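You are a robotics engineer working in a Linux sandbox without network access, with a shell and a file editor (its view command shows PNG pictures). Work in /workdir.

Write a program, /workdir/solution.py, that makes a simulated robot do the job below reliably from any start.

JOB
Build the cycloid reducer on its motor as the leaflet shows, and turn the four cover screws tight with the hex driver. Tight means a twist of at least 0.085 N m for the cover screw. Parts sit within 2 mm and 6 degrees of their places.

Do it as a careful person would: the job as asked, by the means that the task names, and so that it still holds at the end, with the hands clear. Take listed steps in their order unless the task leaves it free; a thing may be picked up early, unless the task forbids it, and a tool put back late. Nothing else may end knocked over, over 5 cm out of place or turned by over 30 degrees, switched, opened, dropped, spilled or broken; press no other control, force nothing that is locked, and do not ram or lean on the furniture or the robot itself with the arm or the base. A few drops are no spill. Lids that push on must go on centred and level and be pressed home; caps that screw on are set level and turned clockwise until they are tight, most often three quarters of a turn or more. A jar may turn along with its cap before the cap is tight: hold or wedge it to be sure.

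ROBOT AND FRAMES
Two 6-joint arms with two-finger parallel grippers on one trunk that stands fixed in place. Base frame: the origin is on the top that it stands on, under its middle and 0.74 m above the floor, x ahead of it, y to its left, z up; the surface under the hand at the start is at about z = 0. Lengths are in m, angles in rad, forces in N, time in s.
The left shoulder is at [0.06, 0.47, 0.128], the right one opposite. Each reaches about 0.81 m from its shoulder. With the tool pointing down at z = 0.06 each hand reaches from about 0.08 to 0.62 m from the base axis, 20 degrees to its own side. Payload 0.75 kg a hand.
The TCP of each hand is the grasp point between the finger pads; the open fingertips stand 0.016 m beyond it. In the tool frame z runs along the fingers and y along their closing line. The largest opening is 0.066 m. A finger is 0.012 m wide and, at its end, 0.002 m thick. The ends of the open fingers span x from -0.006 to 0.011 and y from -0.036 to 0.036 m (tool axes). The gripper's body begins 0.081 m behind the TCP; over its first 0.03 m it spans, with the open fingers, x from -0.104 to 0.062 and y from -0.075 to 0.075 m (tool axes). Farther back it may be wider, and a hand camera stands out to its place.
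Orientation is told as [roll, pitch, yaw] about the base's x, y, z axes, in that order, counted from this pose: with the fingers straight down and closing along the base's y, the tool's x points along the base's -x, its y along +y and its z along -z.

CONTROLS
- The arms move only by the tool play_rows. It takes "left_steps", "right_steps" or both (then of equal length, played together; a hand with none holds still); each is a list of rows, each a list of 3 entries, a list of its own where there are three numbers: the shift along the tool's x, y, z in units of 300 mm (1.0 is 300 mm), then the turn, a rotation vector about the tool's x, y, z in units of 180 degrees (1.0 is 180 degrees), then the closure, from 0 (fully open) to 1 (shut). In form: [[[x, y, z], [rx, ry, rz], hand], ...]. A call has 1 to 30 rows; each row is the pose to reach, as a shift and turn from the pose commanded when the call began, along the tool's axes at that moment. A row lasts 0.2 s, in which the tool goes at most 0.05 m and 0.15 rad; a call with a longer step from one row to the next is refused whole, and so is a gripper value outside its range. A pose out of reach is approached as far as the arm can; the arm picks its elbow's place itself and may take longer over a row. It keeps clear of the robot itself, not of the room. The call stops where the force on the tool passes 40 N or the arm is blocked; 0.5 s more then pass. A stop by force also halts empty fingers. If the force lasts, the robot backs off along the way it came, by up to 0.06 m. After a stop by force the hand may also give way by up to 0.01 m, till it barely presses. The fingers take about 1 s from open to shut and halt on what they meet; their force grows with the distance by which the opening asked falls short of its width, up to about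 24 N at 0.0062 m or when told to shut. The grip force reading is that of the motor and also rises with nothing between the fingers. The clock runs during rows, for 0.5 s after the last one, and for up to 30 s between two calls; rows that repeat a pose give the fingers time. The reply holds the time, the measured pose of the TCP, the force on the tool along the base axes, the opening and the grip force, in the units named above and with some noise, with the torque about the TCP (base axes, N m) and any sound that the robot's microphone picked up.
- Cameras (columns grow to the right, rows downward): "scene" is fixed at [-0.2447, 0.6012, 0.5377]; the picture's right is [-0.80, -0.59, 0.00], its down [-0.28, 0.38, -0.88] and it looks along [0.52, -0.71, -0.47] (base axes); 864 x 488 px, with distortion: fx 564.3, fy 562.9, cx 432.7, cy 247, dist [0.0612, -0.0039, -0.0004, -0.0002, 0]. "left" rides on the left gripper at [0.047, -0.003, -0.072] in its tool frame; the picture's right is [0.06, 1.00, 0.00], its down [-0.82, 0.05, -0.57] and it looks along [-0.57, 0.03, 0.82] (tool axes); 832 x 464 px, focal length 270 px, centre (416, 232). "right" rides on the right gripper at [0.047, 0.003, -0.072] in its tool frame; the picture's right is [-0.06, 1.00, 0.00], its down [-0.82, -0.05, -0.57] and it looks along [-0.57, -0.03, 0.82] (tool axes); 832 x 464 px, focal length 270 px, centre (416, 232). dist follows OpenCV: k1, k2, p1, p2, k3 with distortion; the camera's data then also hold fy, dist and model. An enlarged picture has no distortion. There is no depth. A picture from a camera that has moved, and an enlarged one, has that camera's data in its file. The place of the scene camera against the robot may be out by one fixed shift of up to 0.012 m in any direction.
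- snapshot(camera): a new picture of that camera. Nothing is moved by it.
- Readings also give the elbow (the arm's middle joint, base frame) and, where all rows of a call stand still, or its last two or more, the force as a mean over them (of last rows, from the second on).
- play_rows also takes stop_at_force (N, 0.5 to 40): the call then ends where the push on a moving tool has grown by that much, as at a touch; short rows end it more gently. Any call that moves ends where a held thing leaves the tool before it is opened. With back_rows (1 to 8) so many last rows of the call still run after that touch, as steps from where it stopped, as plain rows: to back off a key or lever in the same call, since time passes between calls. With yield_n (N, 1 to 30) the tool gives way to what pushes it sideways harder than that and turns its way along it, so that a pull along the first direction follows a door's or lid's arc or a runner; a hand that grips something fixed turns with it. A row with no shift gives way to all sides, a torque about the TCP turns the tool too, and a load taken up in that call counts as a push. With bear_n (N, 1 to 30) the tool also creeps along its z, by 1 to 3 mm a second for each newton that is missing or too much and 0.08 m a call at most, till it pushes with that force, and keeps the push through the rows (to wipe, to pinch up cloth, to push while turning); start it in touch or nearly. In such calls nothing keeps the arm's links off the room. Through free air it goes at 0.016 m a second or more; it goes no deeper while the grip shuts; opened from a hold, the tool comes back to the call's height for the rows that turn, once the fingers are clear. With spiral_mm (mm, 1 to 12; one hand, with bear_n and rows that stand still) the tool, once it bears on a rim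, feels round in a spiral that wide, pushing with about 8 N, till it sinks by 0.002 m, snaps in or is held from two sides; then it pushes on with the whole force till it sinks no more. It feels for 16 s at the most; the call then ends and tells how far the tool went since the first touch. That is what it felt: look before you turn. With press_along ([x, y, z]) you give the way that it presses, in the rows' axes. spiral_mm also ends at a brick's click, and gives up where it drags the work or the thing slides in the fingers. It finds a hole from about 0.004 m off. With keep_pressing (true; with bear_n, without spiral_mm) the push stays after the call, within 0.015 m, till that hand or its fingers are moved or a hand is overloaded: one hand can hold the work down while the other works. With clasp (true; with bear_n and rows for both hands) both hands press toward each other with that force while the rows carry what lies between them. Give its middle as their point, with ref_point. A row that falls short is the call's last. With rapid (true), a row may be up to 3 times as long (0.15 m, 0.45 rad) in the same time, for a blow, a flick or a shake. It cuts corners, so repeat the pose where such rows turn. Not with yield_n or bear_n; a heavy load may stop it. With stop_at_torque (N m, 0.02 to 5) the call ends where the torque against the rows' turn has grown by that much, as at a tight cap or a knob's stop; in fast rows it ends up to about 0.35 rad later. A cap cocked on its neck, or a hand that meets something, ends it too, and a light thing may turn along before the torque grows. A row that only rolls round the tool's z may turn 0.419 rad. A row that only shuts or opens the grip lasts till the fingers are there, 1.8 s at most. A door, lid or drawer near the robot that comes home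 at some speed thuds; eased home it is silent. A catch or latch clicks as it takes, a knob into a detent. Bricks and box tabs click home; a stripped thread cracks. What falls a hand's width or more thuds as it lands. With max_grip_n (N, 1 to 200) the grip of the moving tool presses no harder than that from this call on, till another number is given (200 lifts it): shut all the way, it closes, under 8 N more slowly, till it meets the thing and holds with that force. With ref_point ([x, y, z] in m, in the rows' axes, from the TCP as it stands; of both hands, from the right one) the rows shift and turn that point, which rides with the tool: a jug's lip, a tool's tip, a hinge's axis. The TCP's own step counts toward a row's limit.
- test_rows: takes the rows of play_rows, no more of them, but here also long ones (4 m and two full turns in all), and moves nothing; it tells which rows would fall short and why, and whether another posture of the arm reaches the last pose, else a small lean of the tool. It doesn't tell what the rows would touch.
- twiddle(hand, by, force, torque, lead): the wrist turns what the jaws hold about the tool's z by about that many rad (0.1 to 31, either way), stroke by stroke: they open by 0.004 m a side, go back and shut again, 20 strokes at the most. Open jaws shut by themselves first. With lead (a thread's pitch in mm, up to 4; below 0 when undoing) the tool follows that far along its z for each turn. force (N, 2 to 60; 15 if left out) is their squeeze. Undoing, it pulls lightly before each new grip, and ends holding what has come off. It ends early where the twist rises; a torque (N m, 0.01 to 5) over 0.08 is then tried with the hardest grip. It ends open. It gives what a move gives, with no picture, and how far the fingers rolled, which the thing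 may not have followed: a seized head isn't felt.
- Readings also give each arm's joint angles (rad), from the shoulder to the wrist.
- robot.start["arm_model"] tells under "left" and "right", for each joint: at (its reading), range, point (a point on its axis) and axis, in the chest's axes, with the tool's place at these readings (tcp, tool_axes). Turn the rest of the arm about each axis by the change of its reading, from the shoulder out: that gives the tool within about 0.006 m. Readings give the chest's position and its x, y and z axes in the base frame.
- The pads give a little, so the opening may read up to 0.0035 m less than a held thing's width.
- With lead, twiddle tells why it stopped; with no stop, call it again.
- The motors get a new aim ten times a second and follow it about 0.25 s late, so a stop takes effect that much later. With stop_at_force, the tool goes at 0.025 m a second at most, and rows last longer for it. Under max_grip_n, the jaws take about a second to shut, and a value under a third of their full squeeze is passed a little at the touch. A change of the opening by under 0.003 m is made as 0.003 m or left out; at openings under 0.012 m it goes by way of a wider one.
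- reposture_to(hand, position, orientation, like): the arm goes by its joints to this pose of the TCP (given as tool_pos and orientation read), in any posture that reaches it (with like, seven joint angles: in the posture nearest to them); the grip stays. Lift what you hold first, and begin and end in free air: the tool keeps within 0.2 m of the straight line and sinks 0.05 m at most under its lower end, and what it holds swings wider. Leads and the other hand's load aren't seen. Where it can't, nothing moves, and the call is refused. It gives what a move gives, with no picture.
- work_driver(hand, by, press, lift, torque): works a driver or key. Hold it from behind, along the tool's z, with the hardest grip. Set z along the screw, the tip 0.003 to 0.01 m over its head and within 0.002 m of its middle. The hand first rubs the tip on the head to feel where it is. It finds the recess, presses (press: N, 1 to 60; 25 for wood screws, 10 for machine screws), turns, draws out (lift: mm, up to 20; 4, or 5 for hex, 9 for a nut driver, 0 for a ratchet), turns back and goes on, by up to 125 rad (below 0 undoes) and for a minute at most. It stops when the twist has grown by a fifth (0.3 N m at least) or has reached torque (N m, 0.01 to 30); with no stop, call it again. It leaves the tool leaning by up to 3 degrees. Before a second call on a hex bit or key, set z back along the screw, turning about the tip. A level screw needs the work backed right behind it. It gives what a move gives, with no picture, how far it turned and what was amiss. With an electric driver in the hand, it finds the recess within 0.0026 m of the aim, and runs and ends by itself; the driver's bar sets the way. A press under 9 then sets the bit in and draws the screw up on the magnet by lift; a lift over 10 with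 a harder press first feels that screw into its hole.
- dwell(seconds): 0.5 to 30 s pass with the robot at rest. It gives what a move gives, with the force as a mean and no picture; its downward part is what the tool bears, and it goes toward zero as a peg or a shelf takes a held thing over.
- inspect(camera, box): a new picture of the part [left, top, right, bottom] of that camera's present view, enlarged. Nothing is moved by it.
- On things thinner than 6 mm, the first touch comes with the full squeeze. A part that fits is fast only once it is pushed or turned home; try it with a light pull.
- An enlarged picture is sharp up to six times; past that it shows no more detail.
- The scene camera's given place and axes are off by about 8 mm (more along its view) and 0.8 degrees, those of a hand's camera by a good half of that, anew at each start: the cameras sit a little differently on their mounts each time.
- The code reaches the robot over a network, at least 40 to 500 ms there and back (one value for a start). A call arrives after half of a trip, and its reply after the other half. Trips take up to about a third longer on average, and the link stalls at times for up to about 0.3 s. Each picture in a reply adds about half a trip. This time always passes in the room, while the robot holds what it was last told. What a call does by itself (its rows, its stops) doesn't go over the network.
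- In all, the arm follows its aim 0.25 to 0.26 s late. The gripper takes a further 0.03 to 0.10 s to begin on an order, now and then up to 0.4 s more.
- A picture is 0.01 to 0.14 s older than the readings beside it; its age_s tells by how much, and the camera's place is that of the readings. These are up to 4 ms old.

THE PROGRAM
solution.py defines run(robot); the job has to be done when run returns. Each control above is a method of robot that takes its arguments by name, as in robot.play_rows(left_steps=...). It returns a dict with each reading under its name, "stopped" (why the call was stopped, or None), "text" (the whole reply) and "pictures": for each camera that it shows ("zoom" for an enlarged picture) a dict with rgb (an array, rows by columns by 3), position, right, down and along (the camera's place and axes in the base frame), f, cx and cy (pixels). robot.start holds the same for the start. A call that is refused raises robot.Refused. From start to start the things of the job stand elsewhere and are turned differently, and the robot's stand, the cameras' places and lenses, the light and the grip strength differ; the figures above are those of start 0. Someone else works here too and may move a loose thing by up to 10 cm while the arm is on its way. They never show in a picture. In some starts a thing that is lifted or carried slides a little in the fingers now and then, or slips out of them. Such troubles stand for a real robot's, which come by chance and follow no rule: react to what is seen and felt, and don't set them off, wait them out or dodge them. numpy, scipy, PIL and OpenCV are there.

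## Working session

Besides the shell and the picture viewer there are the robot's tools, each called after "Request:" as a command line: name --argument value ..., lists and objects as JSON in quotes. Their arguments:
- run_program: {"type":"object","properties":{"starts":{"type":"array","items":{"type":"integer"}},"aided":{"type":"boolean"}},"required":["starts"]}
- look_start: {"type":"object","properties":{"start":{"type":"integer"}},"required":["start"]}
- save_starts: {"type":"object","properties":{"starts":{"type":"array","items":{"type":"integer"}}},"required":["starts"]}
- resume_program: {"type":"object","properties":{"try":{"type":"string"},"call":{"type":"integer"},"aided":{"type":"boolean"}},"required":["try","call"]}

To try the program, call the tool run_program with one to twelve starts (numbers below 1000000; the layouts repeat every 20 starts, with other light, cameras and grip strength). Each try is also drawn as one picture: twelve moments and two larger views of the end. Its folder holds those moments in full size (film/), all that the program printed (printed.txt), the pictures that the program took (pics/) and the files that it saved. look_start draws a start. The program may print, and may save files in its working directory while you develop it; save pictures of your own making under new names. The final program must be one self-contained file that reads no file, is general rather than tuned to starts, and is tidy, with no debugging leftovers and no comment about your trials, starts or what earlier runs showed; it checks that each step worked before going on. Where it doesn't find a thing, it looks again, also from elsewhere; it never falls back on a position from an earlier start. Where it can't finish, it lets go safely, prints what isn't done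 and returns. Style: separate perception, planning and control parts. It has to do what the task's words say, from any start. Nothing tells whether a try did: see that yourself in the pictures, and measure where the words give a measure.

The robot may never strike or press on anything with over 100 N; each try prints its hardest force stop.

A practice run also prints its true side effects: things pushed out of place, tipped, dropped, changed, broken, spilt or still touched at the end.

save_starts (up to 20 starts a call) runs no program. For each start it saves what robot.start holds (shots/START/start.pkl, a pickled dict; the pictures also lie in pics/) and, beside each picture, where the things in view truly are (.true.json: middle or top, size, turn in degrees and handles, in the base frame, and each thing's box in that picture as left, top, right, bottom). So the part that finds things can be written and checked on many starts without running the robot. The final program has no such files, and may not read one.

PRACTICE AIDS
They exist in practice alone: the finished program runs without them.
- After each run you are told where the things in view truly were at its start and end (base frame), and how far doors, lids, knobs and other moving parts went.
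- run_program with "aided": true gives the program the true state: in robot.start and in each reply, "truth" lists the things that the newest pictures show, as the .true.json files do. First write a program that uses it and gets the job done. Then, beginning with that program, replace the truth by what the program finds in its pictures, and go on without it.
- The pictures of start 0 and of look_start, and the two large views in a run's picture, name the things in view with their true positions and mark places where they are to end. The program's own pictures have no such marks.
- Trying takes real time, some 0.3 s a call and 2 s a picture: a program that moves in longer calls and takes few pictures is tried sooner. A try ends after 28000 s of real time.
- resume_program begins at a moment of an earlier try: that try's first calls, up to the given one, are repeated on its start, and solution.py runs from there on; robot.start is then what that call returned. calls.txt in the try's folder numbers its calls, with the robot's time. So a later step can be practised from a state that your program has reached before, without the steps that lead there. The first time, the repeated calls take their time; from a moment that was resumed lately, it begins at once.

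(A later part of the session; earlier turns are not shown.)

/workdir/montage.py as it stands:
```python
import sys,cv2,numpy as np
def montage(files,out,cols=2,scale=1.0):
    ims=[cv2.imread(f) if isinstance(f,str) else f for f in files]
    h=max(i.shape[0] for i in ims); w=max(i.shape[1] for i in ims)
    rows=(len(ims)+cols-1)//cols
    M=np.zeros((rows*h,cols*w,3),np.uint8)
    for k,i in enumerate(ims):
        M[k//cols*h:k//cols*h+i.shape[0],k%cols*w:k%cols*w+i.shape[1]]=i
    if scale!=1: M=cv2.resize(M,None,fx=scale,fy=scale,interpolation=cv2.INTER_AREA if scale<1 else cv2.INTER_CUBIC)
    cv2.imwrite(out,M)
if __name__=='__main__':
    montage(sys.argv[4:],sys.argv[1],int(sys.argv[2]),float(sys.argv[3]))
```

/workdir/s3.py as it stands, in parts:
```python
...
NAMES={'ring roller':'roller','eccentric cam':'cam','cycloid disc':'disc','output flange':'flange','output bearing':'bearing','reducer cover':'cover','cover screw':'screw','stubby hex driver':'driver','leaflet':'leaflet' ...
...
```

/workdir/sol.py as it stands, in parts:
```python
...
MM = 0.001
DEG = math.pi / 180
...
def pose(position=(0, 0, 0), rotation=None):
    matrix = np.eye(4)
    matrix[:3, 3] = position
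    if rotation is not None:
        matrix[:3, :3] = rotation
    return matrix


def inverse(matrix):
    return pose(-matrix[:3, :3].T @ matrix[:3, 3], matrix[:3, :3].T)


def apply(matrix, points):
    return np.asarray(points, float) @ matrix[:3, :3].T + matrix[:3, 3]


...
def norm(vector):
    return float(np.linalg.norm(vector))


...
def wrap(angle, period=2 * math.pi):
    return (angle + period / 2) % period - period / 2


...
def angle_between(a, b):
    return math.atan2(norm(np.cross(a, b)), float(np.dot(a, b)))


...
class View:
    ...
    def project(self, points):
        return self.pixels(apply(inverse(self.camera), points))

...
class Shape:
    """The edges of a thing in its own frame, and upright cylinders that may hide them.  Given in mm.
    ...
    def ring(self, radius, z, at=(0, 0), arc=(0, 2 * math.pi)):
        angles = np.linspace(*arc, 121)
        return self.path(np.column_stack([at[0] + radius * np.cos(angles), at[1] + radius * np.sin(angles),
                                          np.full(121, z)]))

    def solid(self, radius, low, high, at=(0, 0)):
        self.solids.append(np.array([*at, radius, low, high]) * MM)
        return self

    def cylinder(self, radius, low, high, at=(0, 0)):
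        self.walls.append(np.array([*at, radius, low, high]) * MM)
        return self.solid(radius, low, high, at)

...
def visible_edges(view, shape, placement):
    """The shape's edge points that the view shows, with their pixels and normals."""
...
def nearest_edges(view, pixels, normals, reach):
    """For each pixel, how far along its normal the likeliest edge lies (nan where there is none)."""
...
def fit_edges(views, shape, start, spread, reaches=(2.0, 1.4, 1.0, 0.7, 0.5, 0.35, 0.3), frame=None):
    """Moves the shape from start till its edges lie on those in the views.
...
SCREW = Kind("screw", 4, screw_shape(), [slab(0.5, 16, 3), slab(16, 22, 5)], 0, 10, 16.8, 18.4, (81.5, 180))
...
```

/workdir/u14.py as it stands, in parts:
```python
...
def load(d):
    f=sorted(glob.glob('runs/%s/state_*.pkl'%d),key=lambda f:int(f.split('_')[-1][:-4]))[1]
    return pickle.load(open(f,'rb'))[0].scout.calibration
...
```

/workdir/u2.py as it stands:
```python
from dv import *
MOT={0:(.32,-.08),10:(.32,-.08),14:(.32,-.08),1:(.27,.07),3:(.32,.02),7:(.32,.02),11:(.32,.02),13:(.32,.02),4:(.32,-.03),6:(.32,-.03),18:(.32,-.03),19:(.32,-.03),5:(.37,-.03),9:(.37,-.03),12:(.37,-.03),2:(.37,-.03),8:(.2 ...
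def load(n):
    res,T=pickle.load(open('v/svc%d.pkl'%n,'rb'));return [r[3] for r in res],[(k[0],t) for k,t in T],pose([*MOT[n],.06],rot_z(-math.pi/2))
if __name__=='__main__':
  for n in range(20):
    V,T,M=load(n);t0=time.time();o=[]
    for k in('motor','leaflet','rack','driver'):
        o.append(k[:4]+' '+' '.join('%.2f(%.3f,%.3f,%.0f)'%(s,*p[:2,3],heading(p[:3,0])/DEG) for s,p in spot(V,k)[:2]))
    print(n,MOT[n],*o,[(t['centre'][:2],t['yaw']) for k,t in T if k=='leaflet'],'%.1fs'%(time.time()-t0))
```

Request:
run_program --starts '[2,4,7,16]' --aided true

```text
start 2: the program ran to its end; ended at 1632 s after 1163 calls; force stops 1, the hardest at 40 N; side effects: none; picture: runs/044_start2/film.png
truly, at the start (base frame, m): ring roller middle [0.329, 0.356, 0.008], turned 152.0 degrees; ring roller middle [0.417, 0.232, 0.008], turned 163.0 degrees; ring roller middle [0.315, 0.125, 0.008], turned -12.0 degrees; ring roller middle [0.261, -0.049, 0.008], turned 7.0 degrees; ring roller middle [0.382, -0.228, 0.008], turned -144.0 degrees; ring roller middle [0.267, -0.126, 0.008], turned -146.0 degrees; ring roller middle [0.371, 0.281, 0.008], turned -108.0 degrees; eccentric cam middle [0.31, 0.203, 0.009], turned -179.0 degrees; cycloid disc middle [0.127, 0.084, 0.009], turned -113.0 degrees; output flange middle [0.434, 0.137, 0.025], turned 82.0 degrees; output bearing middle [0.461, -0.148, 0.006], turned 51.0 degrees; reducer cover middle [0.386, -0.392, 0.01], turned -46.0 degrees; cover screw middle [0.482, -0.204, 0.004], turned 140.0 degrees; cover screw middle [0.229, -0.062, 0.004], turned -158.0 degrees; cover screw middle [0.386, -0.155, 0.004], turned 91.0 degrees; cover screw middle [0.187, -0.134, 0.004], turned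 137.0 degrees
truly, at the end (base frame, m): ring roller middle [0.351, 0.01, 0.068], turned 125.0 degrees; ring roller middle [0.327, -0.02, 0.068], turned 153.0 degrees; ring roller middle [0.389, 0.009, 0.068], turned 4.0 degrees; ring roller middle [0.37, -0.074, 0.068], turned -9.0 degrees; ring roller middle [0.413, -0.02, 0.068], turned -22.0 degrees; ring roller middle [0.405, -0.057, 0.068], turned -171.0 degrees; ring roller middle [0.336, -0.057, 0.068], turned -67.0 degrees; eccentric cam middle [0.37, -0.033, 0.069], turned -93.0 degrees; cycloid disc middle [0.37, -0.033, 0.069], turned -150.0 degrees; output flange middle [0.37, -0.03, 0.086], turned 88.0 degrees; output bearing middle [0.37, -0.03, 0.088], turned 70.0 degrees; reducer cover middle [0.37, -0.031, 0.096], turned 0.0 degrees; cover screw middle [0.482, -0.204, 0.004], turned 140.0 degrees; cover screw middle [0.229, -0.062, 0.004], turned -158.0 degrees; cover screw middle [0.295, 0.134, 0.004], turned 95.0 degrees; cover screw middle [0.166, -0.139, 0.004], turned -120.0 degrees
Trying again, since the fingers missed the roller
Trying again, since no way to bring the screw to its seat
Trying again, since no way to bring the screw to its seat
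Trying again, since no way to bring the screw to its seat
Trying again, since no way to bring the screw to its seat
Trying again, since no way to bring the screw to its seat
Trying again, since no way to bring the screw to its seat
stopped by dev
calls 1163 sim 1632 real 1469 troubles 7

start 4: the program ran to its end; ended at 1350 s after 896 calls; force stops 0; side effects: none; picture: runs/044_start4/film.png
truly, at the start (base frame, m): ring roller middle [0.19, 0.11, 0.008], turned -22.0 degrees; ring roller middle [0.413, 0.095, 0.008], turned -92.0 degrees; ring roller middle [0.299, 0.115, 0.008], turned 10.0 degrees; ring roller middle [0.353, 0.138, 0.008], turned 112.0 degrees; ring roller middle [0.354, 0.087, 0.008], turned 128.0 degrees; ring roller middle [0.114, 0.245, 0.008], turned 26.0 degrees; ring roller middle [0.126, 0.017, 0.008], turned -147.0 degrees; eccentric cam middle [0.236, -0.097, 0.009], turned 39.0 degrees; cycloid disc middle [0.264, 0.275, 0.009], turned 61.0 degrees; output flange middle [0.438, 0.329, 0.025], turned -103.0 degrees; output bearing middle [0.131, -0.209, 0.006], turned 128.0 degrees; reducer cover middle [0.315, -0.414, 0.01], turned 98.0 degrees; cover screw middle [0.086, -0.343, 0.004], turned -143.0 degrees; cover screw middle [0.141, -0.025, 0.004], turned 125.0 degrees; cover screw middle [0.402, -0.318, 0.004], turned -127.0 degrees; cover screw middle [0.29, -0.319, 0.004], turned -170.0 degrees
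truly, at the end (base frame, m): ring roller middle [0.363, -0.02, 0.068], turned -125.0 degrees; ring roller middle [0.277, -0.02, 0.068], turned 4.0 degrees; ring roller middle [0.339, 0.01, 0.068], turned 93.0 degrees; ring roller middle [0.301, 0.01, 0.068], turned 121.0 degrees; cycloid disc middle [0.32, -0.032, 0.069], turned 26.0 degrees; output flange middle [0.32, -0.03, 0.086], turned -157.0 degrees; reducer cover middle [0.319, -0.031, 0.096], turned -180.0 degrees; cover screw middle [0.086, -0.343, 0.004], turned -143.0 degrees; cover screw middle [0.141, -0.025, 0.004], turned 125.0 degrees; cover screw middle [0.11, 0.059, 0.004], turned -118.0 degrees; cover screw middle [0.29, -0.319, 0.004], turned -170.0 degrees; stubby hex driver middle [0.285, -0.255, 0.067], turned -90.0 degrees
Trying again, since the roller is not under the fingers
Trying again, since the cam is not under the fingers
Trying again, since no way to bring the screw to its seat
Trying again, since no way to bring the screw to its seat
Trying again, since no way to bring the screw to its seat
Trying again, since no way to bring the screw to its seat
Trying again, since no way to bring the screw to its seat
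stopped by dev
calls 896 sim 1350 real 1225 troubles 7

start 7: the program ran to its end; ended at 984 s after 706 calls; force stops 0; side effects: none; picture: runs/044_start7/film.png
truly, at the start (base frame, m): ring roller middle [0.289, 0.204, 0.008], turned 95.0 degrees; ring roller middle [0.105, 0.031, 0.008], turned 150.0 degrees; ring roller middle [0.254, 0.285, 0.008], turned 132.0 degrees; ring roller middle [0.25, 0.156, 0.008], turned -78.0 degrees; ring roller middle [0.198, -0.041, 0.008], turned 46.0 degrees; ring roller middle [0.399, 0.146, 0.008], turned -45.0 degrees; ring roller middle [0.218, 0.205, 0.008], turned -95.0 degrees; eccentric cam middle [0.174, 0.303, 0.009], turned 152.0 degrees; cycloid disc middle [0.36, 0.274, 0.009], turned -89.0 degrees; output flange middle [0.18, 0.121, 0.025], turned -137.0 degrees; output bearing middle [0.403, -0.097, 0.006], turned -155.0 degrees; reducer cover middle [0.366, -0.41, 0.01], turned -76.0 degrees; cover screw middle [0.342, -0.152, 0.004], turned 65.0 degrees; cover screw middle [0.145, -0.05, 0.004], turned -11.0 degrees; cover screw middle [0.451, -0.193, 0.004], turned 16.0 degrees; cover screw middle [0.262, -0.106, 0.004], turned -166.0 degrees
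truly, at the end (base frame, m): ring roller middle [0.301, 0.06, 0.068], turned 82.0 degrees; ring roller middle [0.32, -0.024, 0.068], turned 120.0 degrees; ring roller middle [0.285, -0.007, 0.068], turned 114.0 degrees; ring roller middle [0.339, 0.06, 0.068], turned -78.0 degrees; ring roller middle [0.363, 0.03, 0.068], turned -66.0 degrees; ring roller middle [0.277, 0.03, 0.068], turned -98.0 degrees; cycloid disc middle [0.32, 0.018, 0.069], turned -91.0 degrees; output flange middle [0.32, 0.02, 0.086], turned -149.0 degrees; output bearing middle [0.32, 0.02, 0.088], turned -154.0 degrees; reducer cover middle [0.32, 0.021, 0.096], turned 0.0 degrees; cover screw middle [0.342, -0.152, 0.004], turned 65.0 degrees; cover screw middle [0.145, -0.05, 0.004], turned -11.0 degrees; cover screw middle [0.451, -0.193, 0.004], turned 16.0 degrees; cover screw middle [0.262, -0.106, 0.004], turned -166.0 degrees; stubby hex driver middle [0.285, -0.205, 0.067], turned -90.0 degrees; leaflet middle [0.579, 0.044, 0.133], turned -89.0 degrees
Trying again, since no way to bring the screw to its seat
Trying again, since no way to bring the screw to its seat
Trying again, since no way to bring the screw to its seat
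Trying again, since no way to bring the screw to its seat
Trying again, since no way to bring the screw to its seat
Trying again, since no way to bring the screw to its seat
Trying again, since no way to bring the screw to its seat
stopped by dev
calls 706 sim 984 real 935 troubles 7

start 16: the program ran to its end; ended at 1593 s after 1112 calls; force stops 0; side effects: none; picture: runs/044_start16/film.png
truly, at the start (base frame, m): ring roller middle [0.298, 0.286, 0.008], turned -166.0 degrees; ring roller middle [0.267, 0.397, 0.008], turned 29.0 degrees; ring roller middle [0.247, 0.438, 0.008], turned 48.0 degrees; ring roller middle [0.462, 0.224, 0.008], turned 119.0 degrees; ring roller middle [0.206, 0.466, 0.008], turned 140.0 degrees; ring roller middle [0.386, 0.189, 0.008], turned 130.0 degrees; ring roller middle [0.169, 0.081, 0.008], turned 41.0 degrees; eccentric cam middle [0.312, 0.225, 0.009], turned 43.0 degrees; cycloid disc middle [0.407, 0.297, 0.009], turned 110.0 degrees; output flange middle [0.425, -0.075, 0.025], turned -156.0 degrees; output bearing middle [0.151, -0.202, 0.006], turned 29.0 degrees; reducer cover middle [0.372, -0.286, 0.01], turned 97.0 degrees; cover screw middle [0.388, -0.177, 0.004], turned -137.0 degrees; cover screw middle [0.491, 0.175, 0.004], turned 63.0 degrees; cover screw middle [0.439, -0.15, 0.004], turned -11.0 degrees; stubby hex driver middle [0.335, -0.155, 0.067], turned -90.0 degrees
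truly, at the end (base frame, m): ring roller middle [0.389, 0.11, 0.068], turned 178.0 degrees; ring roller middle [0.351, 0.11, 0.068], turned -11.0 degrees; ring roller middle [0.327, 0.08, 0.068], turned 4.0 degrees; ring roller middle [0.37, 0.026, 0.068], turned 92.0 degrees; ring roller middle [0.404, 0.043, 0.068], turned 109.0 degrees; ring roller middle [0.413, 0.08, 0.068], turned 71.0 degrees; eccentric cam middle [0.37, 0.067, 0.069], turned -98.0 degrees; cycloid disc middle [0.37, 0.067, 0.069], turned 89.0 degrees; output flange middle [0.37, 0.07, 0.086], turned -151.0 degrees; reducer cover middle [0.37, 0.07, 0.096], turned 0.0 degrees; cover screw middle [0.422, 0.018, 0.094], turned -131.0 degrees; cover screw middle [0.491, 0.175, 0.004], turned 63.0 degrees; cover screw middle [0.267, 0.22, 0.004], turned -79.0 degrees; cover screw middle [0.439, -0.15, 0.004], turned -11.0 degrees; stubby hex driver middle [0.335, -0.155, 0.067], turned -90.0 degrees; leaflet middle [0.634, 0.07, 0.133], turned -90.0 degrees
Trying again, since no way to bring the screw to its seat
Trying again, since no way to bring the screw to its seat
Trying again, since no way to bring the screw to its seat
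Trying again, since no way to bring the screw to its seat
Trying again, since no way to bring the screw to its seat
Trying again, since no way to bring the screw to its seat
Trying again, since no way to bring the screw to its seat
stopped by dev
calls 1112 sim 1593 real 1401 troubles 7
```

```bash
cd /workdir && for s in 2 16; do echo == $s; sed -n '/===== screw/,$p' runs/044_start$s/log.txt | grep -v "sink\|find_parts" | cut -c1-130 | head -42; done; ls runs/044_start*/state_* | tail -50 | tr '\n' ' ' | sed 's/runs\/044_//g' | cut -c1-1500; cat u6.py
```

```text
== 2
[580 827s] fit ===== screw 0
[583 834s]  085_fallen_screw 0.75/259 [ 0.6  1.4 -2.4  0.   0.   1. ] true-err [ 4.8 -2.7 -1.8] tilt 81 0.1s
[583 834s]  take right screw at [ 391. -158.    2.] lean 0 cost 1.0
[586 840s]   086_resting_screw 0.95/215 [-0.7  0.2  0.1 -0.  -0.   0. ] true-err [ 4.1 -2.5 -1.7] tilt 81 0.0s
[594 850s]   lower -> [ 0.3  0.6  0.2 -0.  -0.1  0. ] F[-6.1, -6.1, 0.8]
[596 852s]  take -> w 9.7
[596 852s]  set_down [149.1   0.    2.9]
[603 864s]   lower -> [ 1.4  0.3 -1.1 -0.1 -0.1  0. ] F[0.4, 0.8, 4.0]
[609 872s]  087_fallen_screw 0.78/228 [ 0.  -1.1 -3.1  0.  -0.  -2.8] true-err [ 5.  -2.1 -2.6] tilt 81 0.1s
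[609 872s]  take left screw at [160.  -1.   1.] lean 0 cost 0.0
[613 884s]   088_resting_screw 0.77/217 [ 0.5  0.9  0.   0.   0.  -0.4] true-err [ 5.5 -1.1 -2.6] tilt 81 0.0s
[621 893s]   lower -> [ 0.6 -0.7  0.1 -0.1 -0.   0.1] F[0.0, 1.9, -0.8]
[623 896s]  take -> w 8.6
[623 896s]  set_down [149.1   0.    2.9]
[630 904s]   lower -> [ 0.5  1.  -2.9  0.  -0.1 -0.2] F[0.5, -2.1, 3.4]
[636 912s]  089_fallen_screw 0.74/234 [-0.3  0.5 -3.2 -0.  -0.  -0.5] true-err [ 4.7 -2.5 -2.7] tilt 81 0.1s
[636 912s]  take left screw at [160.   0.   1.] lean 0 cost 0.0
[639 918s]   090_resting_screw 0.73/220 [ 0.7  0.8 -0.1  0.   0.   0.1] true-err [ 5.5 -1.7 -2.8] tilt 81 0.0s
[646 926s]   lower -> [-0.1  0.2  0.1 -0.1  0.   0.4] F[0.6, -5.0, 8.7]
[648 929s]  take -> w 8.6
[648 929s]  set_down [149.1   0.    2.9]
[655 937s]   lower -> [ 0.6  0.1 -1.4 -0.1 -0.1  0.2] F[0.7, -2.4, 3.9]
[661 945s]  091_fallen_screw 0.73/232 [-0.6 -0.1 -3.3  0.  -0.   0.5] true-err [ 4.4 -2.1 -2.8] tilt 81 0.1s
[661 945s]  take left screw at [159.  -0.   1.] lean 0 cost 0.0
[664 951s]   092_resting_screw 0.78/218 [ 1.1  0.7  0.1 -0.   0.   0.1] true-err [ 5.5 -1.5 -2.7] tilt 81 0.0s
[672 960s]   lower -> [ 0.9 -0.3  0.   0.1 -0.1  0.1] F[1.2, -3.5, 0.3]
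[674 962s]  take -> w 8.6
[674 962s]  set_down [149.1   0.    2.9]
[681 971s]   lower -> [ 0.   1.1 -3.1  0.1  0.1 -0. ] F[-1.7, 3.1, 4.8]
[684 975s] TROUBLE Trouble('no way to bring the screw to its seat')
[711 1005s] fit ===== screw 0
[714 1014s]  093_fallen_screw 0.75/231 [-1.2 -0.1 -3.2 -0.  -0.   1.9] true-err [ 4.7 -2.  -2.7] tilt 81 0.1s
[714 1014s]  take left screw at [159.   0.   1.] lean 0 cost 0.0
[717 1021s]   094_resting_screw 0.97/213 [-1.1  0.7  1.   0.  -0.   0.2] true-err [ 3.6 -1.3 -1.7] tilt 81 0.0s
[725 1030s]   lower -> [ 0.1  1.  -0.6  0.  -0.  -0. ] F[0.1, -2.9, 0.6]
[727 1033s]  take -> w 8.5
[727 1033s]  set_down [149.1   0.    2.9]
[734 1042s]   lower -> [ 0.7 -0.6 -1.7 -0.2 -0.1 -0.2] F[-0.3, 1.3, 2.3]
[740 1051s]  095_fallen_screw 0.76/229 [ 1.1  2.6 -3.6 -0.  -0.   6.2] true-err [ 4.1 -2.4 -3. ] tilt 81 0.1s
[740 1051s] TROUBLE Trouble('no way to bring the screw to its seat')
[766 1082s] fit ===== screw 0
[770 1092s]  096_fallen_screw 0.93/212 [-2.7 -0.2 -2.6 -0.   0.  -8.7] true-err [ 3.3 -2.  -2. ] tilt 81 0.1s
== 16
[523 785s] fit ===== screw 0
[526 789s]  088_fallen_screw 0.75/234 [ 0.4 -1.5 -3.3 -0.  -0.  -2.3] true-err [-19.9  -4.8  -2.8] tilt 81 0.1s
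[526 789s] TROUBLE Trouble('no way to bring the screw to its seat')
[553 821s] fit ===== screw 0
[556 828s]  089_fallen_screw 0.76/229 [-0.7 -3.2 -4.  -0.  -0.1 -2.4] true-err [-21.   -6.   -3.5] tilt 81 0.1s
[556 828s] TROUBLE Trouble('no way to bring the screw to its seat')
[582 860s] fit ===== screw 0
[586 871s]  090_fallen_screw 0.95/212 [-1.3 -0.8 -0.5 -0.  -0.  -2.3] true-err [-21.4  -3.9   0.1] tilt 81 0.1s
[586 871s]  take right screw at [ 367. -181.    4.] lean 40 cost 0.0
[589 875s]   091_resting_screw 0.99/162 [-1.5  1.6  0.2 -0.  -0.1  0.2] true-err [-22.9  -2.3   0.3] tilt 81 0.0s
[597 885s]   lower -> [-0.1  0.3  2.7  0.1 -0.2 -0. ] F[3.0, -0.1, 9.2]
[599 888s]  take -> w 8.6
[600 893s]  insert right lean 42
[601 893s]   092_held_screw 0.82/119 [-1.  -0.4  0.1  1.  -0.4  0. ] true-err [-19.3  -3.2  -1.3] tilt 3 0.0s
[602 893s]   093_assembly 0.51/651 [-0.5  0.1  1.3 -0.8  0.2 -0.5]  0.2s
[608 900s]   lower -> [ 0.3  0.4  5.4  0.3 -0.4 -0.1] F[-0.4, -2.1, 5.0]
[609 905s]   circle -> [-0.5  0.1  5.5  0.1 -0.1 -0.2] F[4.3, 8.4, 3.3] (0.002, 3)
[610 910s]   circle -> [-0.4  0.5  5.5  0.1  0.1 -0.2] F[5.4, 9.4, 5.6] (0.003, 4)
[612 911s]   094_held_screw 0.96/120 [-0.3 -0.1  0.5 -0.6  1.1 -0. ] true-err [-19.2  -2.2  -1. ] tilt 2 0.0s
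[613 911s]   095_assembly 0.54/677 [-0.4  0.3  1.1 -0.7  0.2 -0.5]  0.2s
[619 918s]   lower -> [ 0.5  0.9  6.2  0.5 -0.3 -0. ] F[0.1, 2.3, 6.7]
[620 923s]   circle -> [-0.6 -0.1  6.3  0.2 -0.  -0.1] F[2.4, 1.8, 0.5] (0.002, 3)
[621 928s]   circle -> [ 0.2  0.2  6.3  0.4 -0.1 -0.1] F[4.8, 8.9, 4.5] (0.003, 4)
[623 929s]   096_held_screw 0.96/121 [-0.1 -0.1  0.2 -0.6  0.7 -0. ] true-err [-19.9  -2.2  -0.7] tilt 2 0.0s
[624 929s]   097_assembly 0.54/659 [-0.7  0.3  1.3 -0.6  0.2 -0.4]  0.2s
[631 937s]   lower -> [ 0.8  0.3  0.9  0.3 -0.1  0.1] F[-0.3, 0.0, 5.7]
[635 941s]  098_seated_screw 0.97/197 [ 0.5  0.7 -4.1 -0.7  0.7 -0. ] true-err [-19.1  -2.9  -2.5] tilt 0 0.0s
[635 941s] fit ===== screw 1
[639 953s]  099_fallen_screw 0.87/217 [ 0.5  0.7 -3.3  0.  -0.   2.2] true-err [-17.5  -2.5  -2.8] tilt 81 0.1s
[639 953s]  take left screw at [228. 105.   1.] lean 0 cost 1.0
[642 958s]   100_resting_screw 0.73/224 [-0.   0.7 -0.8 -0.   0.  -0. ] true-err [-17.6  -1.8  -3.6] tilt 81 0.0s
[650 968s]   lower -> [-0.   0.3  0.7  0.1  0.   0. ] F[-1.2, 1.2, 7.8]
[652 970s]  take -> w 8.4
[652 970s]  set_down [129.1  40.    2.9]
[659 982s]   lower -> [-0.  -0.7 -1.8 -0.2 -0.  -0.1] F[-0.3, -1.6, 3.5]
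[665 989s]  101_fallen_screw 0.72/225 [ -2.5   1.2  -3.2  -0.   -0.  -31.5] true-err [-17.5  -2.8  -2.7] tilt 81 0.1s
[665 989s]  take left screw at [137.  41.   1.] lean 0 cost 0.0
[668 997s]   102_resting_screw 0.95/215 [-0.5  0.1 -0.1 -0.  -0.  -0. ] true-err [-18.   -2.7  -2.7] tilt 81 0.0s
[676 1006s]   lower -> [-0.8 -0.5 -0.2 -0.2 -0.1  0.2] F[-0.3, 2.8, 1.9]
[678 1009s]  take -> w 8.5
[678 1009s]  set_down [130.6 115.4   2.9]
[685 1018s]   lower -> [ 0.4  0.4 -1.9  0.1  0.  -0. ] F[-0.3, -1.8, 4.1]
start16/state_343.pkl start16/state_378.pkl start16/state_412.pkl start16/state_448.pkl start16/state_488.pkl start16/state_523.pkl start16/state_635.pkl start16/state_70.pkl start2/state_0.pkl start2/state_100.pkl start2/state_134.pkl start2/state_168.pkl start2/state_202.pkl start2/state_282.pkl start2/state_318.pkl start2/state_352.pkl start2/state_387.pkl start2/state_419.pkl start2/state_458.pkl start2/state_525.pkl start2/state_580.pkl start2/state_66.pkl start4/state_0.pkl start4/state_107.pkl start4/state_141.pkl start4/state_229.pkl start4/state_314.pkl start4/state_350.pkl start4/state_393.pkl start4/state_425.pkl start4/state_497.pkl start4/state_530.pkl start4/state_571.pkl start4/state_611.pkl start4/state_647.pkl start4/state_74.pkl start7/state_0.pkl start7/state_107.pkl start7/state_141.pkl start7/state_175.pkl start7/state_210.pkl start7/state_244.pkl start7/state_278.pkl start7/state_312.pkl start7/state_349.pkl start7/state_406.pkl start7/state_446.pkl start7/state_492.pkl start7/state_526.pkl start7/state_74.pkl 
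from u2 import *
class FA:
    def __init__(s,side): s.side=side;s.chain=Chain(side)
def scene(n):
    import os
    f='v/scene%d.pkl'%n
    if os.path.exists(f):
        fx,th,M=pickle.load(open(f,'rb'));S=Scene();S.fixtures=fx;K={k.name:k for k in PARTS+[DRIVER]};S.things=[Thing(K[k],p,s) for k,p,s in th];return S,M
    V,T,M=load(n);S=Scene();S.find_fixtures(V,['rack','leaflet']);S.fixtures['motor']=M;S.find_parts(V);e=[]
    for k in PARTS:
        tr=[t for kk,t in T if kk==k.name]
        if len(S.loose(k))!=k.count: print(n,'MISSING',k.name)
        for t in S.loose(k):
            u=min(tr,key=lambda u:norm(t.middle-u['centre']));e.append(norm(t.middle-u['centre']))
            if k in(CAM,DISC,FLANGE): t.pose=pose(t.pose[:3,3],rot_z((u['yaw']+(0 if k is CAM else 30))*DEG))
    print(n,'max err %.1f'%(max(e)*1000),np.round(S.fixtures['rack'][:2,3]-M[:2,3],4))
    pickle.dump((S.fixtures,[(t.kind.name,t.pose,t.seated) for t in S.things],M),open(f,'wb'));return S,M
def seats(M):
    return [(ROLLER,M@pose([*p*MM,0]),.021) for p in PINS]+[(CAM,M@pose([.003,0,0]),.027),(DISC,M@pose([.003,0,0],rot_z(30*DEG)),.021),(FLANGE,M@pose([0,0,.0005],rot_z(30*DEG)),.021),(BEARING,M@pose([0,0,.045]),.006),(COVER,M@pose([0,0,.026]),.025)]+[(SCREW,M@pose([*p*MM,.025]),.008) for p in POSTS]
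if __name__=='__main__':
  arms=[FA('left'),FA('right')]
  for n in map(int,sys.argv[1:]):
    S,M=scene(n);o=[];t0=time.time()
    for k,seat,entry in seats(M):
        t=min(S.loose(k),key=lambda t:norm(t.middle-seat[:3,3]));s=''
        for leg in range(3):
            p,final=Planner(S,arms,t,[]).plan(seat,entry+.018)
            if not p.arm: s+='FAIL(%.2f,%.2f)'%tuple(t.middle[:2]);break
            s+='%s%.1f%s'%(p.arm.side[0],p.cost,'' if final else '>' if p.grasp.width==k.width else '>>');t.pose=p.target
            if final: break
        t.pose=seat if k is not BEARING else shifted(seat,-.023*UP);t.seated=True;o.append(s if k is ROLLER else k.name[:2]+':'+s)
    print(n,*o,'%.0fs'%(time.time()-t0),flush=True)
```

```bash
cd /workdir && for s in 2 4 7 16; do echo == $s; grep "fallen_\|resting_" runs/044_start$s/log.txt | sed -E 's/.*[0-9]+_(fallen|resting)_([a-z]+) ([0-9.]+).*true-err \[ *[-0-9.]+ +[-0-9.]+ +([-0-9.]+) *\].*/\2 \3 \4/' | awk '{a[$1]=a[$1]" "$3; if($1=="screw") b=b" "$2} END{for(k in a) print k, a[k]; print b}' | cut -c1-200; done; cat > u23.py <<'E'
import sys,glob
from dev import *
R=[]
for f in sorted(glob.glob('runs/04[24]_start*/fits/*_fallen_screw.pkl'))[::2]:
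    name,a,kw,P,truth=pickle.load(open(f,'rb'));view=a[0]
    r=fit_edges([view],SCREW.shape,P,[.005,.005,.005,.002,.002,.05],(1,.8,.6,.6,.6),pose(apply(P,SCREW.middle)))
    pts,px,nm=visible_edges(view,SCREW.shape,r.pose);per=view.f*MM/apply(inverse(view.camera),r.pose[:3,3])[2]
    g=nearest_edges(view,px,nm,.7*per)/per
    axis=view.project(apply(r.pose,np.c_[0*pts[:,:2],np.clip(pts[:,2],.003,.019)]));g*=np.sign(((px-axis)*nm).sum(1))
    z=pts[:,2]*1000;rad=np.hypot(*pts[:,:2].T)*1000
    groups=[z<.1,(z>.5)&(z<.7),(z>1)&(z<15.9),(abs(z-16)<.05),(z>16.1)&(z<21.4),abs(z-21.5)<.05,z>21.9]
    R.append([np.nanmedian(g[m]) if m.any() else np.nan for m in groups]+[r.share,angle_between(view.camera[:3,3]-r.pose[:3,3],r.pose[:3,2])/DEG])
np.set_printoptions(precision=2);R=np.array(R);print(R[np.argsort(R[:,-1])][::2]);print(np.nanmean(R,0))
E
python3 u23.py 2>&1 | grep -v Warn
```

```text
== 2
flange  -0.5 -0.2
roller  -0.8 -0.6 -0.6 -0.6 -0.2 -0.4 -0.3 -0.3 -0.2 -0.1 -0.3 -0.2 -0.3 -0.3 -0.4 -0.2
bearing  -1.2 -1.
disc  -1.6 -1.9
screw  -1.8 -1.7 -2.6 -2.6 -2.7 -2.8 -2.8 -2.7 -2.7 -1.7 -3. -2. -1.6 -2.3 -1.7 -2.6 -1.7 -2.7 -1.6 -3.1 -2.1 -2.4 -1.6 -1.6 -1.8 -1.7 -1.6 -1.7 -2.8 -2.4 -2.6 -2.4 -2.4 -2.4 -2.5 -2.3
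cover  -0.5 -0.6
cam  -1.5 -1.4
 0.75 0.95 0.78 0.77 0.74 0.73 0.73 0.78 0.75 0.97 0.76 0.93 0.96 0.94 0.96 0.93 0.97 0.76 0.96 0.92 0.74 0.77 0.68 0.96 0.70 0.96 0.70 0.96 0.92 0.96 0.79 0.96 0.79 0.96 0.78 0.96
== 4
flange  -0.2 -0.3
roller  -1.3 -1.3 -1. -1. -0.7 -1.8 -0.4 -0.4 -0.4 -0.2 -0.7 -0.3 -0.3 -0.2 -0.3 -0.1
bearing  -1.9 -1.7
disc  -0.1 -0.3
screw  -3.1 -3.3 -1.7 -1.1 -1.8 -2.7 -1.8 -2.6 -1.8 -2.6 -3.1 -2. -3.6 -3.2
cover  0.4 0.2
cam  -1.9 -1.6 -1.6 -2.1
 0.74 0.72 0.91 0.96 0.68 0.96 0.75 0.96 0.70 0.96 0.92 0.62 0.79 0.86
== 7
flange  -0. -0.1
roller  -0.5 -0.2 -0.8 -0.5 -0.3 -0.5 -0.1 -0.1 -0.4 -0.5 -0.3 -0.2 -0.1 -0.5
bearing  -1.8 -1.4
disc  -0.8 -1.1
screw  -2.9 -2.5 -2.4 -3. -3.1 -3.6 -3.
cover  -1.3 -1.6
cam  -1.3 -1.4
 0.88 0.75 0.94 0.88 0.93 0.83 0.99
== 16
flange  1.1 1.1
roller  0.6 0.8 0.4 0.2 -0.9 -1.2 0.1 0.4 0.4 0.3 0.2 0.5 0.3 0.5
bearing  -1.4 -1.
disc  0.5 0.2
screw  -2.8 -3.5 0.1 0.3 -2.8 -3.6 -2.7 -2.7 -4.3 -3.2 -2.9 -2.3 -2.8 -2.5 -2.9 -2.8 -2.9 -2.4 -2.6 -3.4 -1.5 -2.4 -1.5 -2.4 -2.1 -2.6 -1.7 -1.6 -1.2 -1.4 -1.8 -1.6 -1.3 -1.4
cover  1.8 1.8
cam  -1. -1.
 0.75 0.76 0.95 0.99 0.87 0.73 0.72 0.95 0.69 0.93 0.91 0.95 0.90 0.95 0.89 0.94 0.92 0.95 0.79 0.78 0.72 0.75 0.69 0.76 0.71 0.75 0.73 0.96 0.76 0.95 0.74 0.96 0.75 0.96
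[[ 0.11 -0.25  0.04 -0.02 -0.13 -0.07  0.01  0.95 59.31]
 [ 0.15 -0.37 -0.01 -0.01 -0.13 -0.04  0.03  0.94 66.16]
 [ 0.22 -0.34 -0.04 -0.   -0.1  -0.04  0.07  0.93 68.19]
 [ 0.27 -0.3  -0.08  0.02 -0.08  0.01  0.07  0.88 71.05]
 [ 0.26 -0.34 -0.07  0.01 -0.09  0.    0.04  0.89 71.24]
 [ 0.37 -0.3  -0.16  0.09 -0.08  0.09  0.04  0.86 75.74]
 [ 0.42 -0.26 -0.12  0.09 -0.03  0.13  0.06  0.85 77.41]
 [ 0.47 -0.27 -0.19  0.04 -0.06  0.34  0.07  0.73 79.96]
 [-0.49  0.05 -0.17  0.14  0.01  0.39  0.01  0.8  80.4 ]
 [ 0.41 -0.3  -0.17  0.07 -0.04  0.43  0.    0.73 81.05]
 [ 0.45 -0.27 -0.24  0.1  -0.08  0.38  0.01  0.72 81.52]
 [ 0.19 -0.11 -0.33  0.   -0.14  0.28  0.03  0.71 84.08]
 [-0.28  0.02 -0.25  0.01 -0.02  0.2   0.02  0.74 85.99]
 [ 0.01  0.02 -0.24 -0.02 -0.02  0.15  0.01  0.78 86.51]
 [-0.19  0.18 -0.16 -0.05  0.    0.14 -0.03  0.79 88.37]
 [ 0.07 -0.27 -0.23  0.07 -0.06  0.01  0.03  0.83 97.71]]
[ 0.16 -0.2  -0.16  0.04 -0.07  0.15  0.03  0.82 78.49]
```

```bash
cd /workdir && cat > u23.py <<'E'
import sys,glob
from dev import *
D=[]
for f in sorted(glob.glob('runs/04[24]_start*/fits/*_[fr][ae][ls]*_screw.pkl'))[::2]:
    name,a,kw,P,truth=pickle.load(open(f,'rb'));c=apply(P,SCREW.middle)
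    t=min([t for t in truth if t['name']=='cover screw'],key=lambda t:norm(c-t['centre']))
    if t['centre'][2]<.006: D.append((a[0],P,f))
print(len(D))
def shp(rs,rt,z0,rh,rtop,rough=.6,top=21.9):
    s=Shape(0.4,rough,True).cylinder(rs,z0,16).solid(rt,0,1).ring(rt,0)
    return s.cylinder(rh,16,21.5).solid(rtop,21,top).ring(rh,16).ring(rtop,top)
for prm in [(2.8,2.4,1,4.95,4.6),(2.75,2.4,1,4.9,4.6),(2.75,2.3,1,4.9,4.7,.8),(2.7,2.3,1,4.9,4.7,.8,21.8),(2.75,2.4,1,4.85,4.6,.8,21.7),(2.8,2.4,1,4.85,4.6,.8,21.6)]:
    s=shp(*prm);R=[]
    for view,P,f in D:
        r=fit_edges([view],s,P,[.005,.005,.005,.002,.002,.05],np.geomspace(1.5,s.rough,6),pose(apply(P,SCREW.middle)))
        R.append((r.share,apply(r.pose,SCREW.middle)[2]*1000-4.4,angle_between(view.camera[:3,3]-r.pose[:3,3],r.pose[:3,2])/DEG))
    R=np.array(R);np.set_printoptions(precision=2)
    print(prm,'share',R[:,0].mean().round(2),R[:,0].min().round(2),'z',[(R[m,1].mean().round(1).item(),R[m,1].std().round(1).item(),int(m.sum())) for m in (R[:,2]<45,(R[:,2]>45)&(R[:,2]<76),(R[:,2]>76)&(R[:,2]<100),R[:,2]>100) if m.any()])
E
python3 u23.py 2>&1 | grep -v Warn
```

```text
51
(2.8, 2.4, 1, 4.95, 4.6) share 0.91 0.75 z [(-2.0, 0.6, 2), (-2.6, 1.0, 17), (-3.1, 0.8, 32)]
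(2.75, 2.4, 1, 4.9, 4.6) share 0.93 0.79 z [(-1.5, 0.5, 2), (-2.2, 0.9, 17), (-2.5, 0.8, 32)]
(2.75, 2.3, 1, 4.9, 4.7, 0.8) share 0.98 0.92 z [(-1.7, 0.6, 2), (-2.4, 0.9, 17), (-2.6, 0.8, 32)]
(2.7, 2.3, 1, 4.9, 4.7, 0.8, 21.8) share 0.98 0.92 z [(-1.5, 0.5, 2), (-1.8, 0.9, 17), (-1.9, 0.8, 32)]
(2.75, 2.4, 1, 4.85, 4.6, 0.8, 21.7) share 0.96 0.89 z [(-0.8, 0.4, 2), (-1.2, 0.9, 17), (-1.4, 0.8, 32)]
(2.8, 2.4, 1, 4.85, 4.6, 0.8, 21.6) share 0.96 0.85 z [(-0.9, 0.4, 2), (-1.1, 1.0, 17), (-1.1, 0.9, 32)]
```

```bash
cd /workdir && cat > u20.py <<'E'
import sys,glob
from dev import *
for d in sys.argv[1:]:
    out=[];last={}
    for f in sorted(glob.glob(d+'/fits/*.pkl')):
        name,a,kw,P,truth=pickle.load(open(f,'rb'));o=''
        for t in truth:
            k=NAMES.get(t['name'])
            if k in('cam','disc','flange') and t['centre'][2]>0.06 and t['centre'][2]<(0.072 if k!='flange' else .089):
                s=round(wrap(t['yaw']+90,360) if k=='cam' else wrap(t['yaw']-30,60))
                if s!=last.get(k): o+=' %s %d'%(k,s)
                last[k]=s
        if o: out.append(f.split('/')[-1][:-4]+o)
    print(d,' | '.join(out))
E
python3 u20.py runs/044_start* | cut -c1-700;  sed -n '/===== cam/,/===== screw/p' runs/044_start4/log.txt | grep -v "sink\|fallen\|resting\|take" | cut -c1-130 | head -80
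```

```text
runs/044_start16 065_seated_cam cam 0 | 070_seated_disc cam -8 disc 0 | 076_seated_flange disc -1 flange -1
runs/044_start2 059_seated_cam cam 0 | 064_seated_disc cam -2 disc 1 | 070_seated_flange disc 0 flange 0 | 075_seated_bearing cam -3 flange -1 | 082_held_cover flange -2
runs/044_start4 081_seated_cam cam 1 | 086_seated_disc disc 0 | 092_seated_flange disc -4 flange -8 | 097_seated_bearing flange -7
runs/044_start7 061_seated_cam cam 0 | 068_held_disc cam -1 | 070_seated_disc cam 0 disc 0 | 075_seated_flange cam -1 disc -1 flange 0 | 080_seated_bearing flange 1
[425 659s] fit ===== cam 0
[432 677s] TROUBLE Trouble('the cam is not under the fingers')
[461 715s] find_parts -> {'cam': 1, 'disc': 1, 'flange': 1, 'bearing': 1, 'cover': 1, 'screw': 4}
[461 715s] fit ===== cam 0
[475 738s]   lower -> [ 1.  -0.9 -0.7 -0.1 -0.  -0.5] F[1.1, 2.4, 2.4]
[478 747s]  insert right lean 12
[479 747s]   079_held_cam 0.91/199 [ 0.   0.3  0.1  1.  -0.  -0. ] true-err [-4.  -4.8 -0.8] yaw -1.6 tilt 0 0.0s
[480 747s]   080_assembly 0.74/1692 [ 0.4 -0.7 -0.  -0.1 -0.1 -0. ]  0.1s
[486 754s]   lower -> [ 0.7  0.9 23.8  0.1 -0.2 -0. ] F[2.5, 5.3, 3.5]
[487 759s]   circle -> [-0.9 -1.3 16.5 -0.8  0.4 -0.1] F[4.9, 7.2, -0.2] (0.0025, 5)
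[493 767s]   lower -> [ 1.2 -0.7 -0.  -0.1 -0.2 -0.2] F[1.4, 4.5, 3.7]
[497 771s]  081_seated_cam 0.86/295 [-0.2 -0.1 -1.1  1.2  0.2  0.4] true-err [-3.8 -4.7 -1.6] yaw -2.0 tilt 0 0.0s
[497 771s] fit ===== disc 0
[510 789s]   lower -> [-0.2  0.   0.8  0.1  0.2 -0.1] F[-0.5, -0.1, 4.7]
[513 796s]  insert left lean 12
[514 796s]   084_held_disc 0.87/460 [-0.3  0.7 -0.2  0.   0.1  0. ] true-err [-3.2 -3.5 -1.2] yaw -1.4 tilt 0 0.0s
[515 796s]   085_assembly 0.62/1010 [ 0.3  0.3 -0.4  0.   0.3  0.1]  0.1s
[520 802s]   lower -> [-0.1  0.8 20.4 -0.1  0.  -0. ] F[-2.3, 4.7, 2.4]
[521 807s]   circle -> [-0.9  1.6 11.4  0.8  0.5 -0.1] F[6.1, -11.6, 2.2] (0.0025, 5)
[526 814s]   lower -> [-1.   0.5 -0.   0.2  0.1  0. ] F[-4.9, 8.2, -3.1]
[530 817s]  086_seated_disc 0.85/616 [ 0.  -0.5  0.1  0.  -0.1  0. ] true-err [-3.5 -4.2 -1. ] yaw -1.3 tilt 0 0.0s
[530 817s] fit ===== flange 0
[547 840s]   lower -> [-0.6  0.1 -1.6 -0.   0.   0.2] F[1.2, 0.1, 1.4]
[550 847s]  insert left lean 12
[551 847s]   089_held_flange 0.61/312 [-0.1  0.2 -1.  -0.1 -0.2 -0.2] true-err [-4.  -3.8 -0.3] yaw 3.3 tilt 0 0.0s
[551 847s]   090_held_flange 0.61/312 [-0.1  0.2 -1.  -0.1 -0.2 -0.2] true-err [-4.  -3.8 -0.3] yaw 3.4 tilt 0 0.1s
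[552 847s]   091_assembly 0.64/1579 [ 0.2  0.1 -0.4 -0.1  0.2  0. ]  0.1s
[561 858s]   lower -> [ 1.4  0.1 10.3 -0.5 -0.2  0.2] F[-5.4, 9.0, -0.1]
[562 862s]   circle -> [-0.6  1.   6.7  0.1  0.3  0.4] F[7.5, -13.2, 7.6] (0.0025, 5)
[564 865s]   lower -> [-0.4  0.5  6.2 -0.3  0.2  0.2] F[1.3, -2.1, 6.8]
[565 870s]   circle -> [-0.3  0.3  5.3 -0.   0.4  0.8] F[6.6, -11.0, 9.3] (0.0025, 5)
[566 874s]   circle -> [-1.1  0.9 -0.3  0.5  0.4  0.6] F[3.4, -6.4, 7.3] (0.003, 8)
[567 876s]   lower -> [-1.   0.8 -0.5  0.2  0.3  0.6] F[4.3, -7.9, 8.7]
[571 879s]  092_seated_flange 0.67/457 [-0.2  0.2  0.3  0.6  0.2 -0.4] true-err [-3.8 -3.7 -0.6] yaw 6.3 tilt 0 0.0s
[571 879s] fit ===== bearing 0
[586 904s]   lower -> [ 0.2  0.1  0.3  0.   0.1 -0.2] F[-0.1, -0.4, -2.5]
[589 910s]  insert right lean 0
[590 910s]   095_held_bearing 0.77/384 [ 0.1 -0.3  0.4  0.3 -0.2 -0. ] true-err [-4.3 -4.8 -0.4] tilt 0 0.0s
[591 910s]   096_assembly 0.60/1912 [-0.  -0.2  0.3 -0.3 -0.2 -0.2]  0.2s
[597 918s]   lower -> [ 1.   0.1 26.6  0.2 -0.4 -0.1] F[4.4, 8.8, 11.0]
[598 922s]  circle -> [ 1.   0.  26.4  0.1 -0.1 -0.1] F[1.8, 4.1, 4.3] (0.002, 6)
[607 934s]  push -> [ 1.4 -1.5 -3.  -0.3 -0.  -0.3] F[1.5, 3.1, 30.1]
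[611 938s]  097_seated_bearing 0.57/442 [-0.1 -0.8 -1.   0.   0.3 -0. ] true-err [-4.1 -3.8 -0.8] tilt 0 0.1s
[611 938s] fit ===== cover 0
[625 960s]   lower -> [-0.2  0.2  0.7  0.1 -0.1 -0.2] F[1.7, 0.4, 4.2]
[628 967s]  insert right lean 0
[629 967s]   100_held_cover 0.86/442 [ 0.1 -0.1  0.4  0.4 -0.1 -0.1] true-err [-4.1 -4.7  0.2] yaw -1.3 tilt 0 0.0s
[630 967s]   101_assembly 0.53/1255 [ 0.  -0.2  0.5  0.3 -0.5 -0.1]  0.2s
[638 977s]   lower -> [ 0.4 -0.2 15.8  0.3 -0.2 -0. ] F[1.6, 4.2, 1.5]
[639 982s]   circle -> [-1.2 -0.8 10.6 -0.8  0.3 -0.1] F[3.2, 5.3, 0.1] (0.0025, 5)
[643 987s]   lower -> [ 0.5 -0.2 -0.4 -0.1 -0.2 -0.1] F[2.8, 5.3, 1.6]
[647 991s]  102_seated_cover 0.91/534 [-0.4 -0.4 -0.8 -0.3  0.3  0.1] true-err [-3.6 -3.8 -0.3] yaw -1.4 tilt 0 0.0s
[647 991s] fit ===== screw 0
```

```bash
cd /workdir && grep -h "fallen_flange\|resting_flange\|fallen_disc" runs/04[24]_start*/log.txt | cut -c1-130; python3 montage.py v/m.png 2 1 runs/044_start4/fits/*fallen_flange.jpg runs/044_start4/fits/*resting_flange.jpg runs/044_start7/fits/*fallen_flange.jpg runs/044_start4/fits/*seated_flange.jpg
```

```text
[452 652s]  078_fallen_disc 0.93/645 [ 0.4  0.5  0.7 -0.2  0.1 20.3] true-err [-3.8 -0.1  0. ] yaw 0.3 tilt 0 0.1s
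[485 696s]  084_fallen_flange 0.67/514 [-1.3  0.6 -1.   0.7  0.1 12.4] true-err [-5.4  2.9 -1. ] yaw 0.4 tilt 0 0.1s
[488 703s]   085_resting_flange 0.65/461 [-0.1 -0.1  0.5 -0.7  0.3  0. ] true-err [-5.5  2.8 -0.5] yaw 0.4 tilt 0 0.1s
[385 520s]  076_fallen_disc 0.92/650 [ -1.8   0.3   0.4  -0.    0.1 -23.6] true-err [12.7 -0.9 -0.3] yaw -0.6 tilt 0 0.1s
[447 600s]  088_fallen_flange 0.65/518 [ -1.2  -1.   -0.2  -0.3   0.6 -34.3] true-err [14.3 -2.2 -0.2] yaw -0.3 tilt 0 0.1s
[451 609s]   089_resting_flange 0.79/453 [ 0.1  0.5  0.3  0.3 -0.7  0. ] true-err [14.4 -1.7  0.1] yaw -0.3 tilt 0 0.0s
[424 700s]  086_fallen_disc 0.89/652 [  0.2   1.5  -0.1   0.1   0.  -21. ] true-err [-8.  -0.3 -0.8] yaw 0.0 tilt 0 0.1s
[498 824s]  100_fallen_flange 0.66/521 [  0.4  -1.1  -0.4  -0.3   0.5 -31.9] true-err [-6.9 -1.9 -0.4] yaw 0.1 tilt 0 0.1s
[501 829s]   101_resting_flange 0.84/470 [-0.3 -0.3  0.1  0.  -0.3  0. ] true-err [-7.2 -2.2 -0.4] yaw 0.1 tilt 0 0.0s
[398 658s]  079_fallen_disc 0.92/651 [-0.1 -0.4 -0.3  0.   0.1 16.4] true-err [ 3.5  2.9 -1. ] yaw 0.4 tilt 0 0.1s
[430 704s]  085_fallen_flange 0.73/503 [ 2.  -0.2 -0.1  0.4  0.4 -9.8] true-err [ 3.6  5.1 -0.1] yaw 0.2 tilt 0 0.1s
[433 708s]   086_resting_flange 0.79/467 [ 0.3 -0.2 -0.1 -0.2  0.   0. ] true-err [ 3.9  4.9 -0.2] yaw 0.2 tilt 0 0.0s
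[382 573s]  066_fallen_disc 0.91/650 [ 1.6 -0.2  1.2 -0.  -0.  19.7] true-err [-16.7  -3.1   0.5] yaw -0.3 tilt 0 0.1s
[415 621s]  071_fallen_flange 0.60/518 [-0.  -0.6  1.1 -0.7 -0.  -6.1] true-err [-20.3  -4.4   1.1] yaw -0.1 tilt 0 0.1s
[418 625s]   072_resting_flange 0.68/467 [ 0.5 -0.6  0.1  0.3  0.2 -0. ] true-err [-19.9  -5.1   1.1] yaw -0.1 tilt 0 0.1s
[390 559s]  060_fallen_disc 0.95/654 [ -0.1  -1.5  -0.9  -0.2  -0.2 -22.8] true-err [ 5.2 -2.3 -1.6] yaw 0.2 tilt 0 0.1s
[424 614s]  065_fallen_flange 0.69/518 [-2.7  0.7 -0.5  0.1  0.6 -8.7] true-err [ 5.6 -3.1 -0.5] yaw -0.7 tilt 0 0.1s
[427 618s]   066_resting_flange 0.66/469 [-0.2  0.   0.3  0.3 -0.3 -0. ] true-err [ 5.4 -3.1 -0.2] yaw -0.7 tilt 0 0.0s
[500 778s]  082_fallen_disc 0.90/653 [-1.8  2.8  0.6  0.   0.3 29.3] true-err [ 1.4 -2.9 -0.1] yaw -1.7 tilt 0 0.1s
[533 823s]  087_fallen_flange 0.60/519 [ -1.6  -0.6  -0.2  -0.1   0.8 -14.6] true-err [ 2.6 -6.3 -0.2] yaw -1.6 tilt 0 0.1s
[536 827s]   088_resting_flange 0.74/459 [-0.1  0.8 -0.1 -0.2 -0.1  0. ] true-err [ 2.6 -5.5 -0.3] yaw -1.6 tilt 0 0.0s
[352 488s]  062_fallen_disc 0.93/656 [ 1.3  1.  -0.1 -0.   0.   0.9] true-err [-4.  -2.4 -0.8] yaw -0.1 tilt 0 0.1s
[410 579s]  071_fallen_flange 0.70/518 [-1.7  0.1 -0.   0.5 -0.1 13. ] true-err [-4.  -2.3 -0. ] yaw 0.0 tilt 0 0.1s
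[414 587s]   072_resting_flange 0.80/464 [ 0.2 -0.3 -0.  -0.9  0.2 -0. ] true-err [-3.8 -2.6 -0.1] yaw 0.0 tilt 0 0.1s
```

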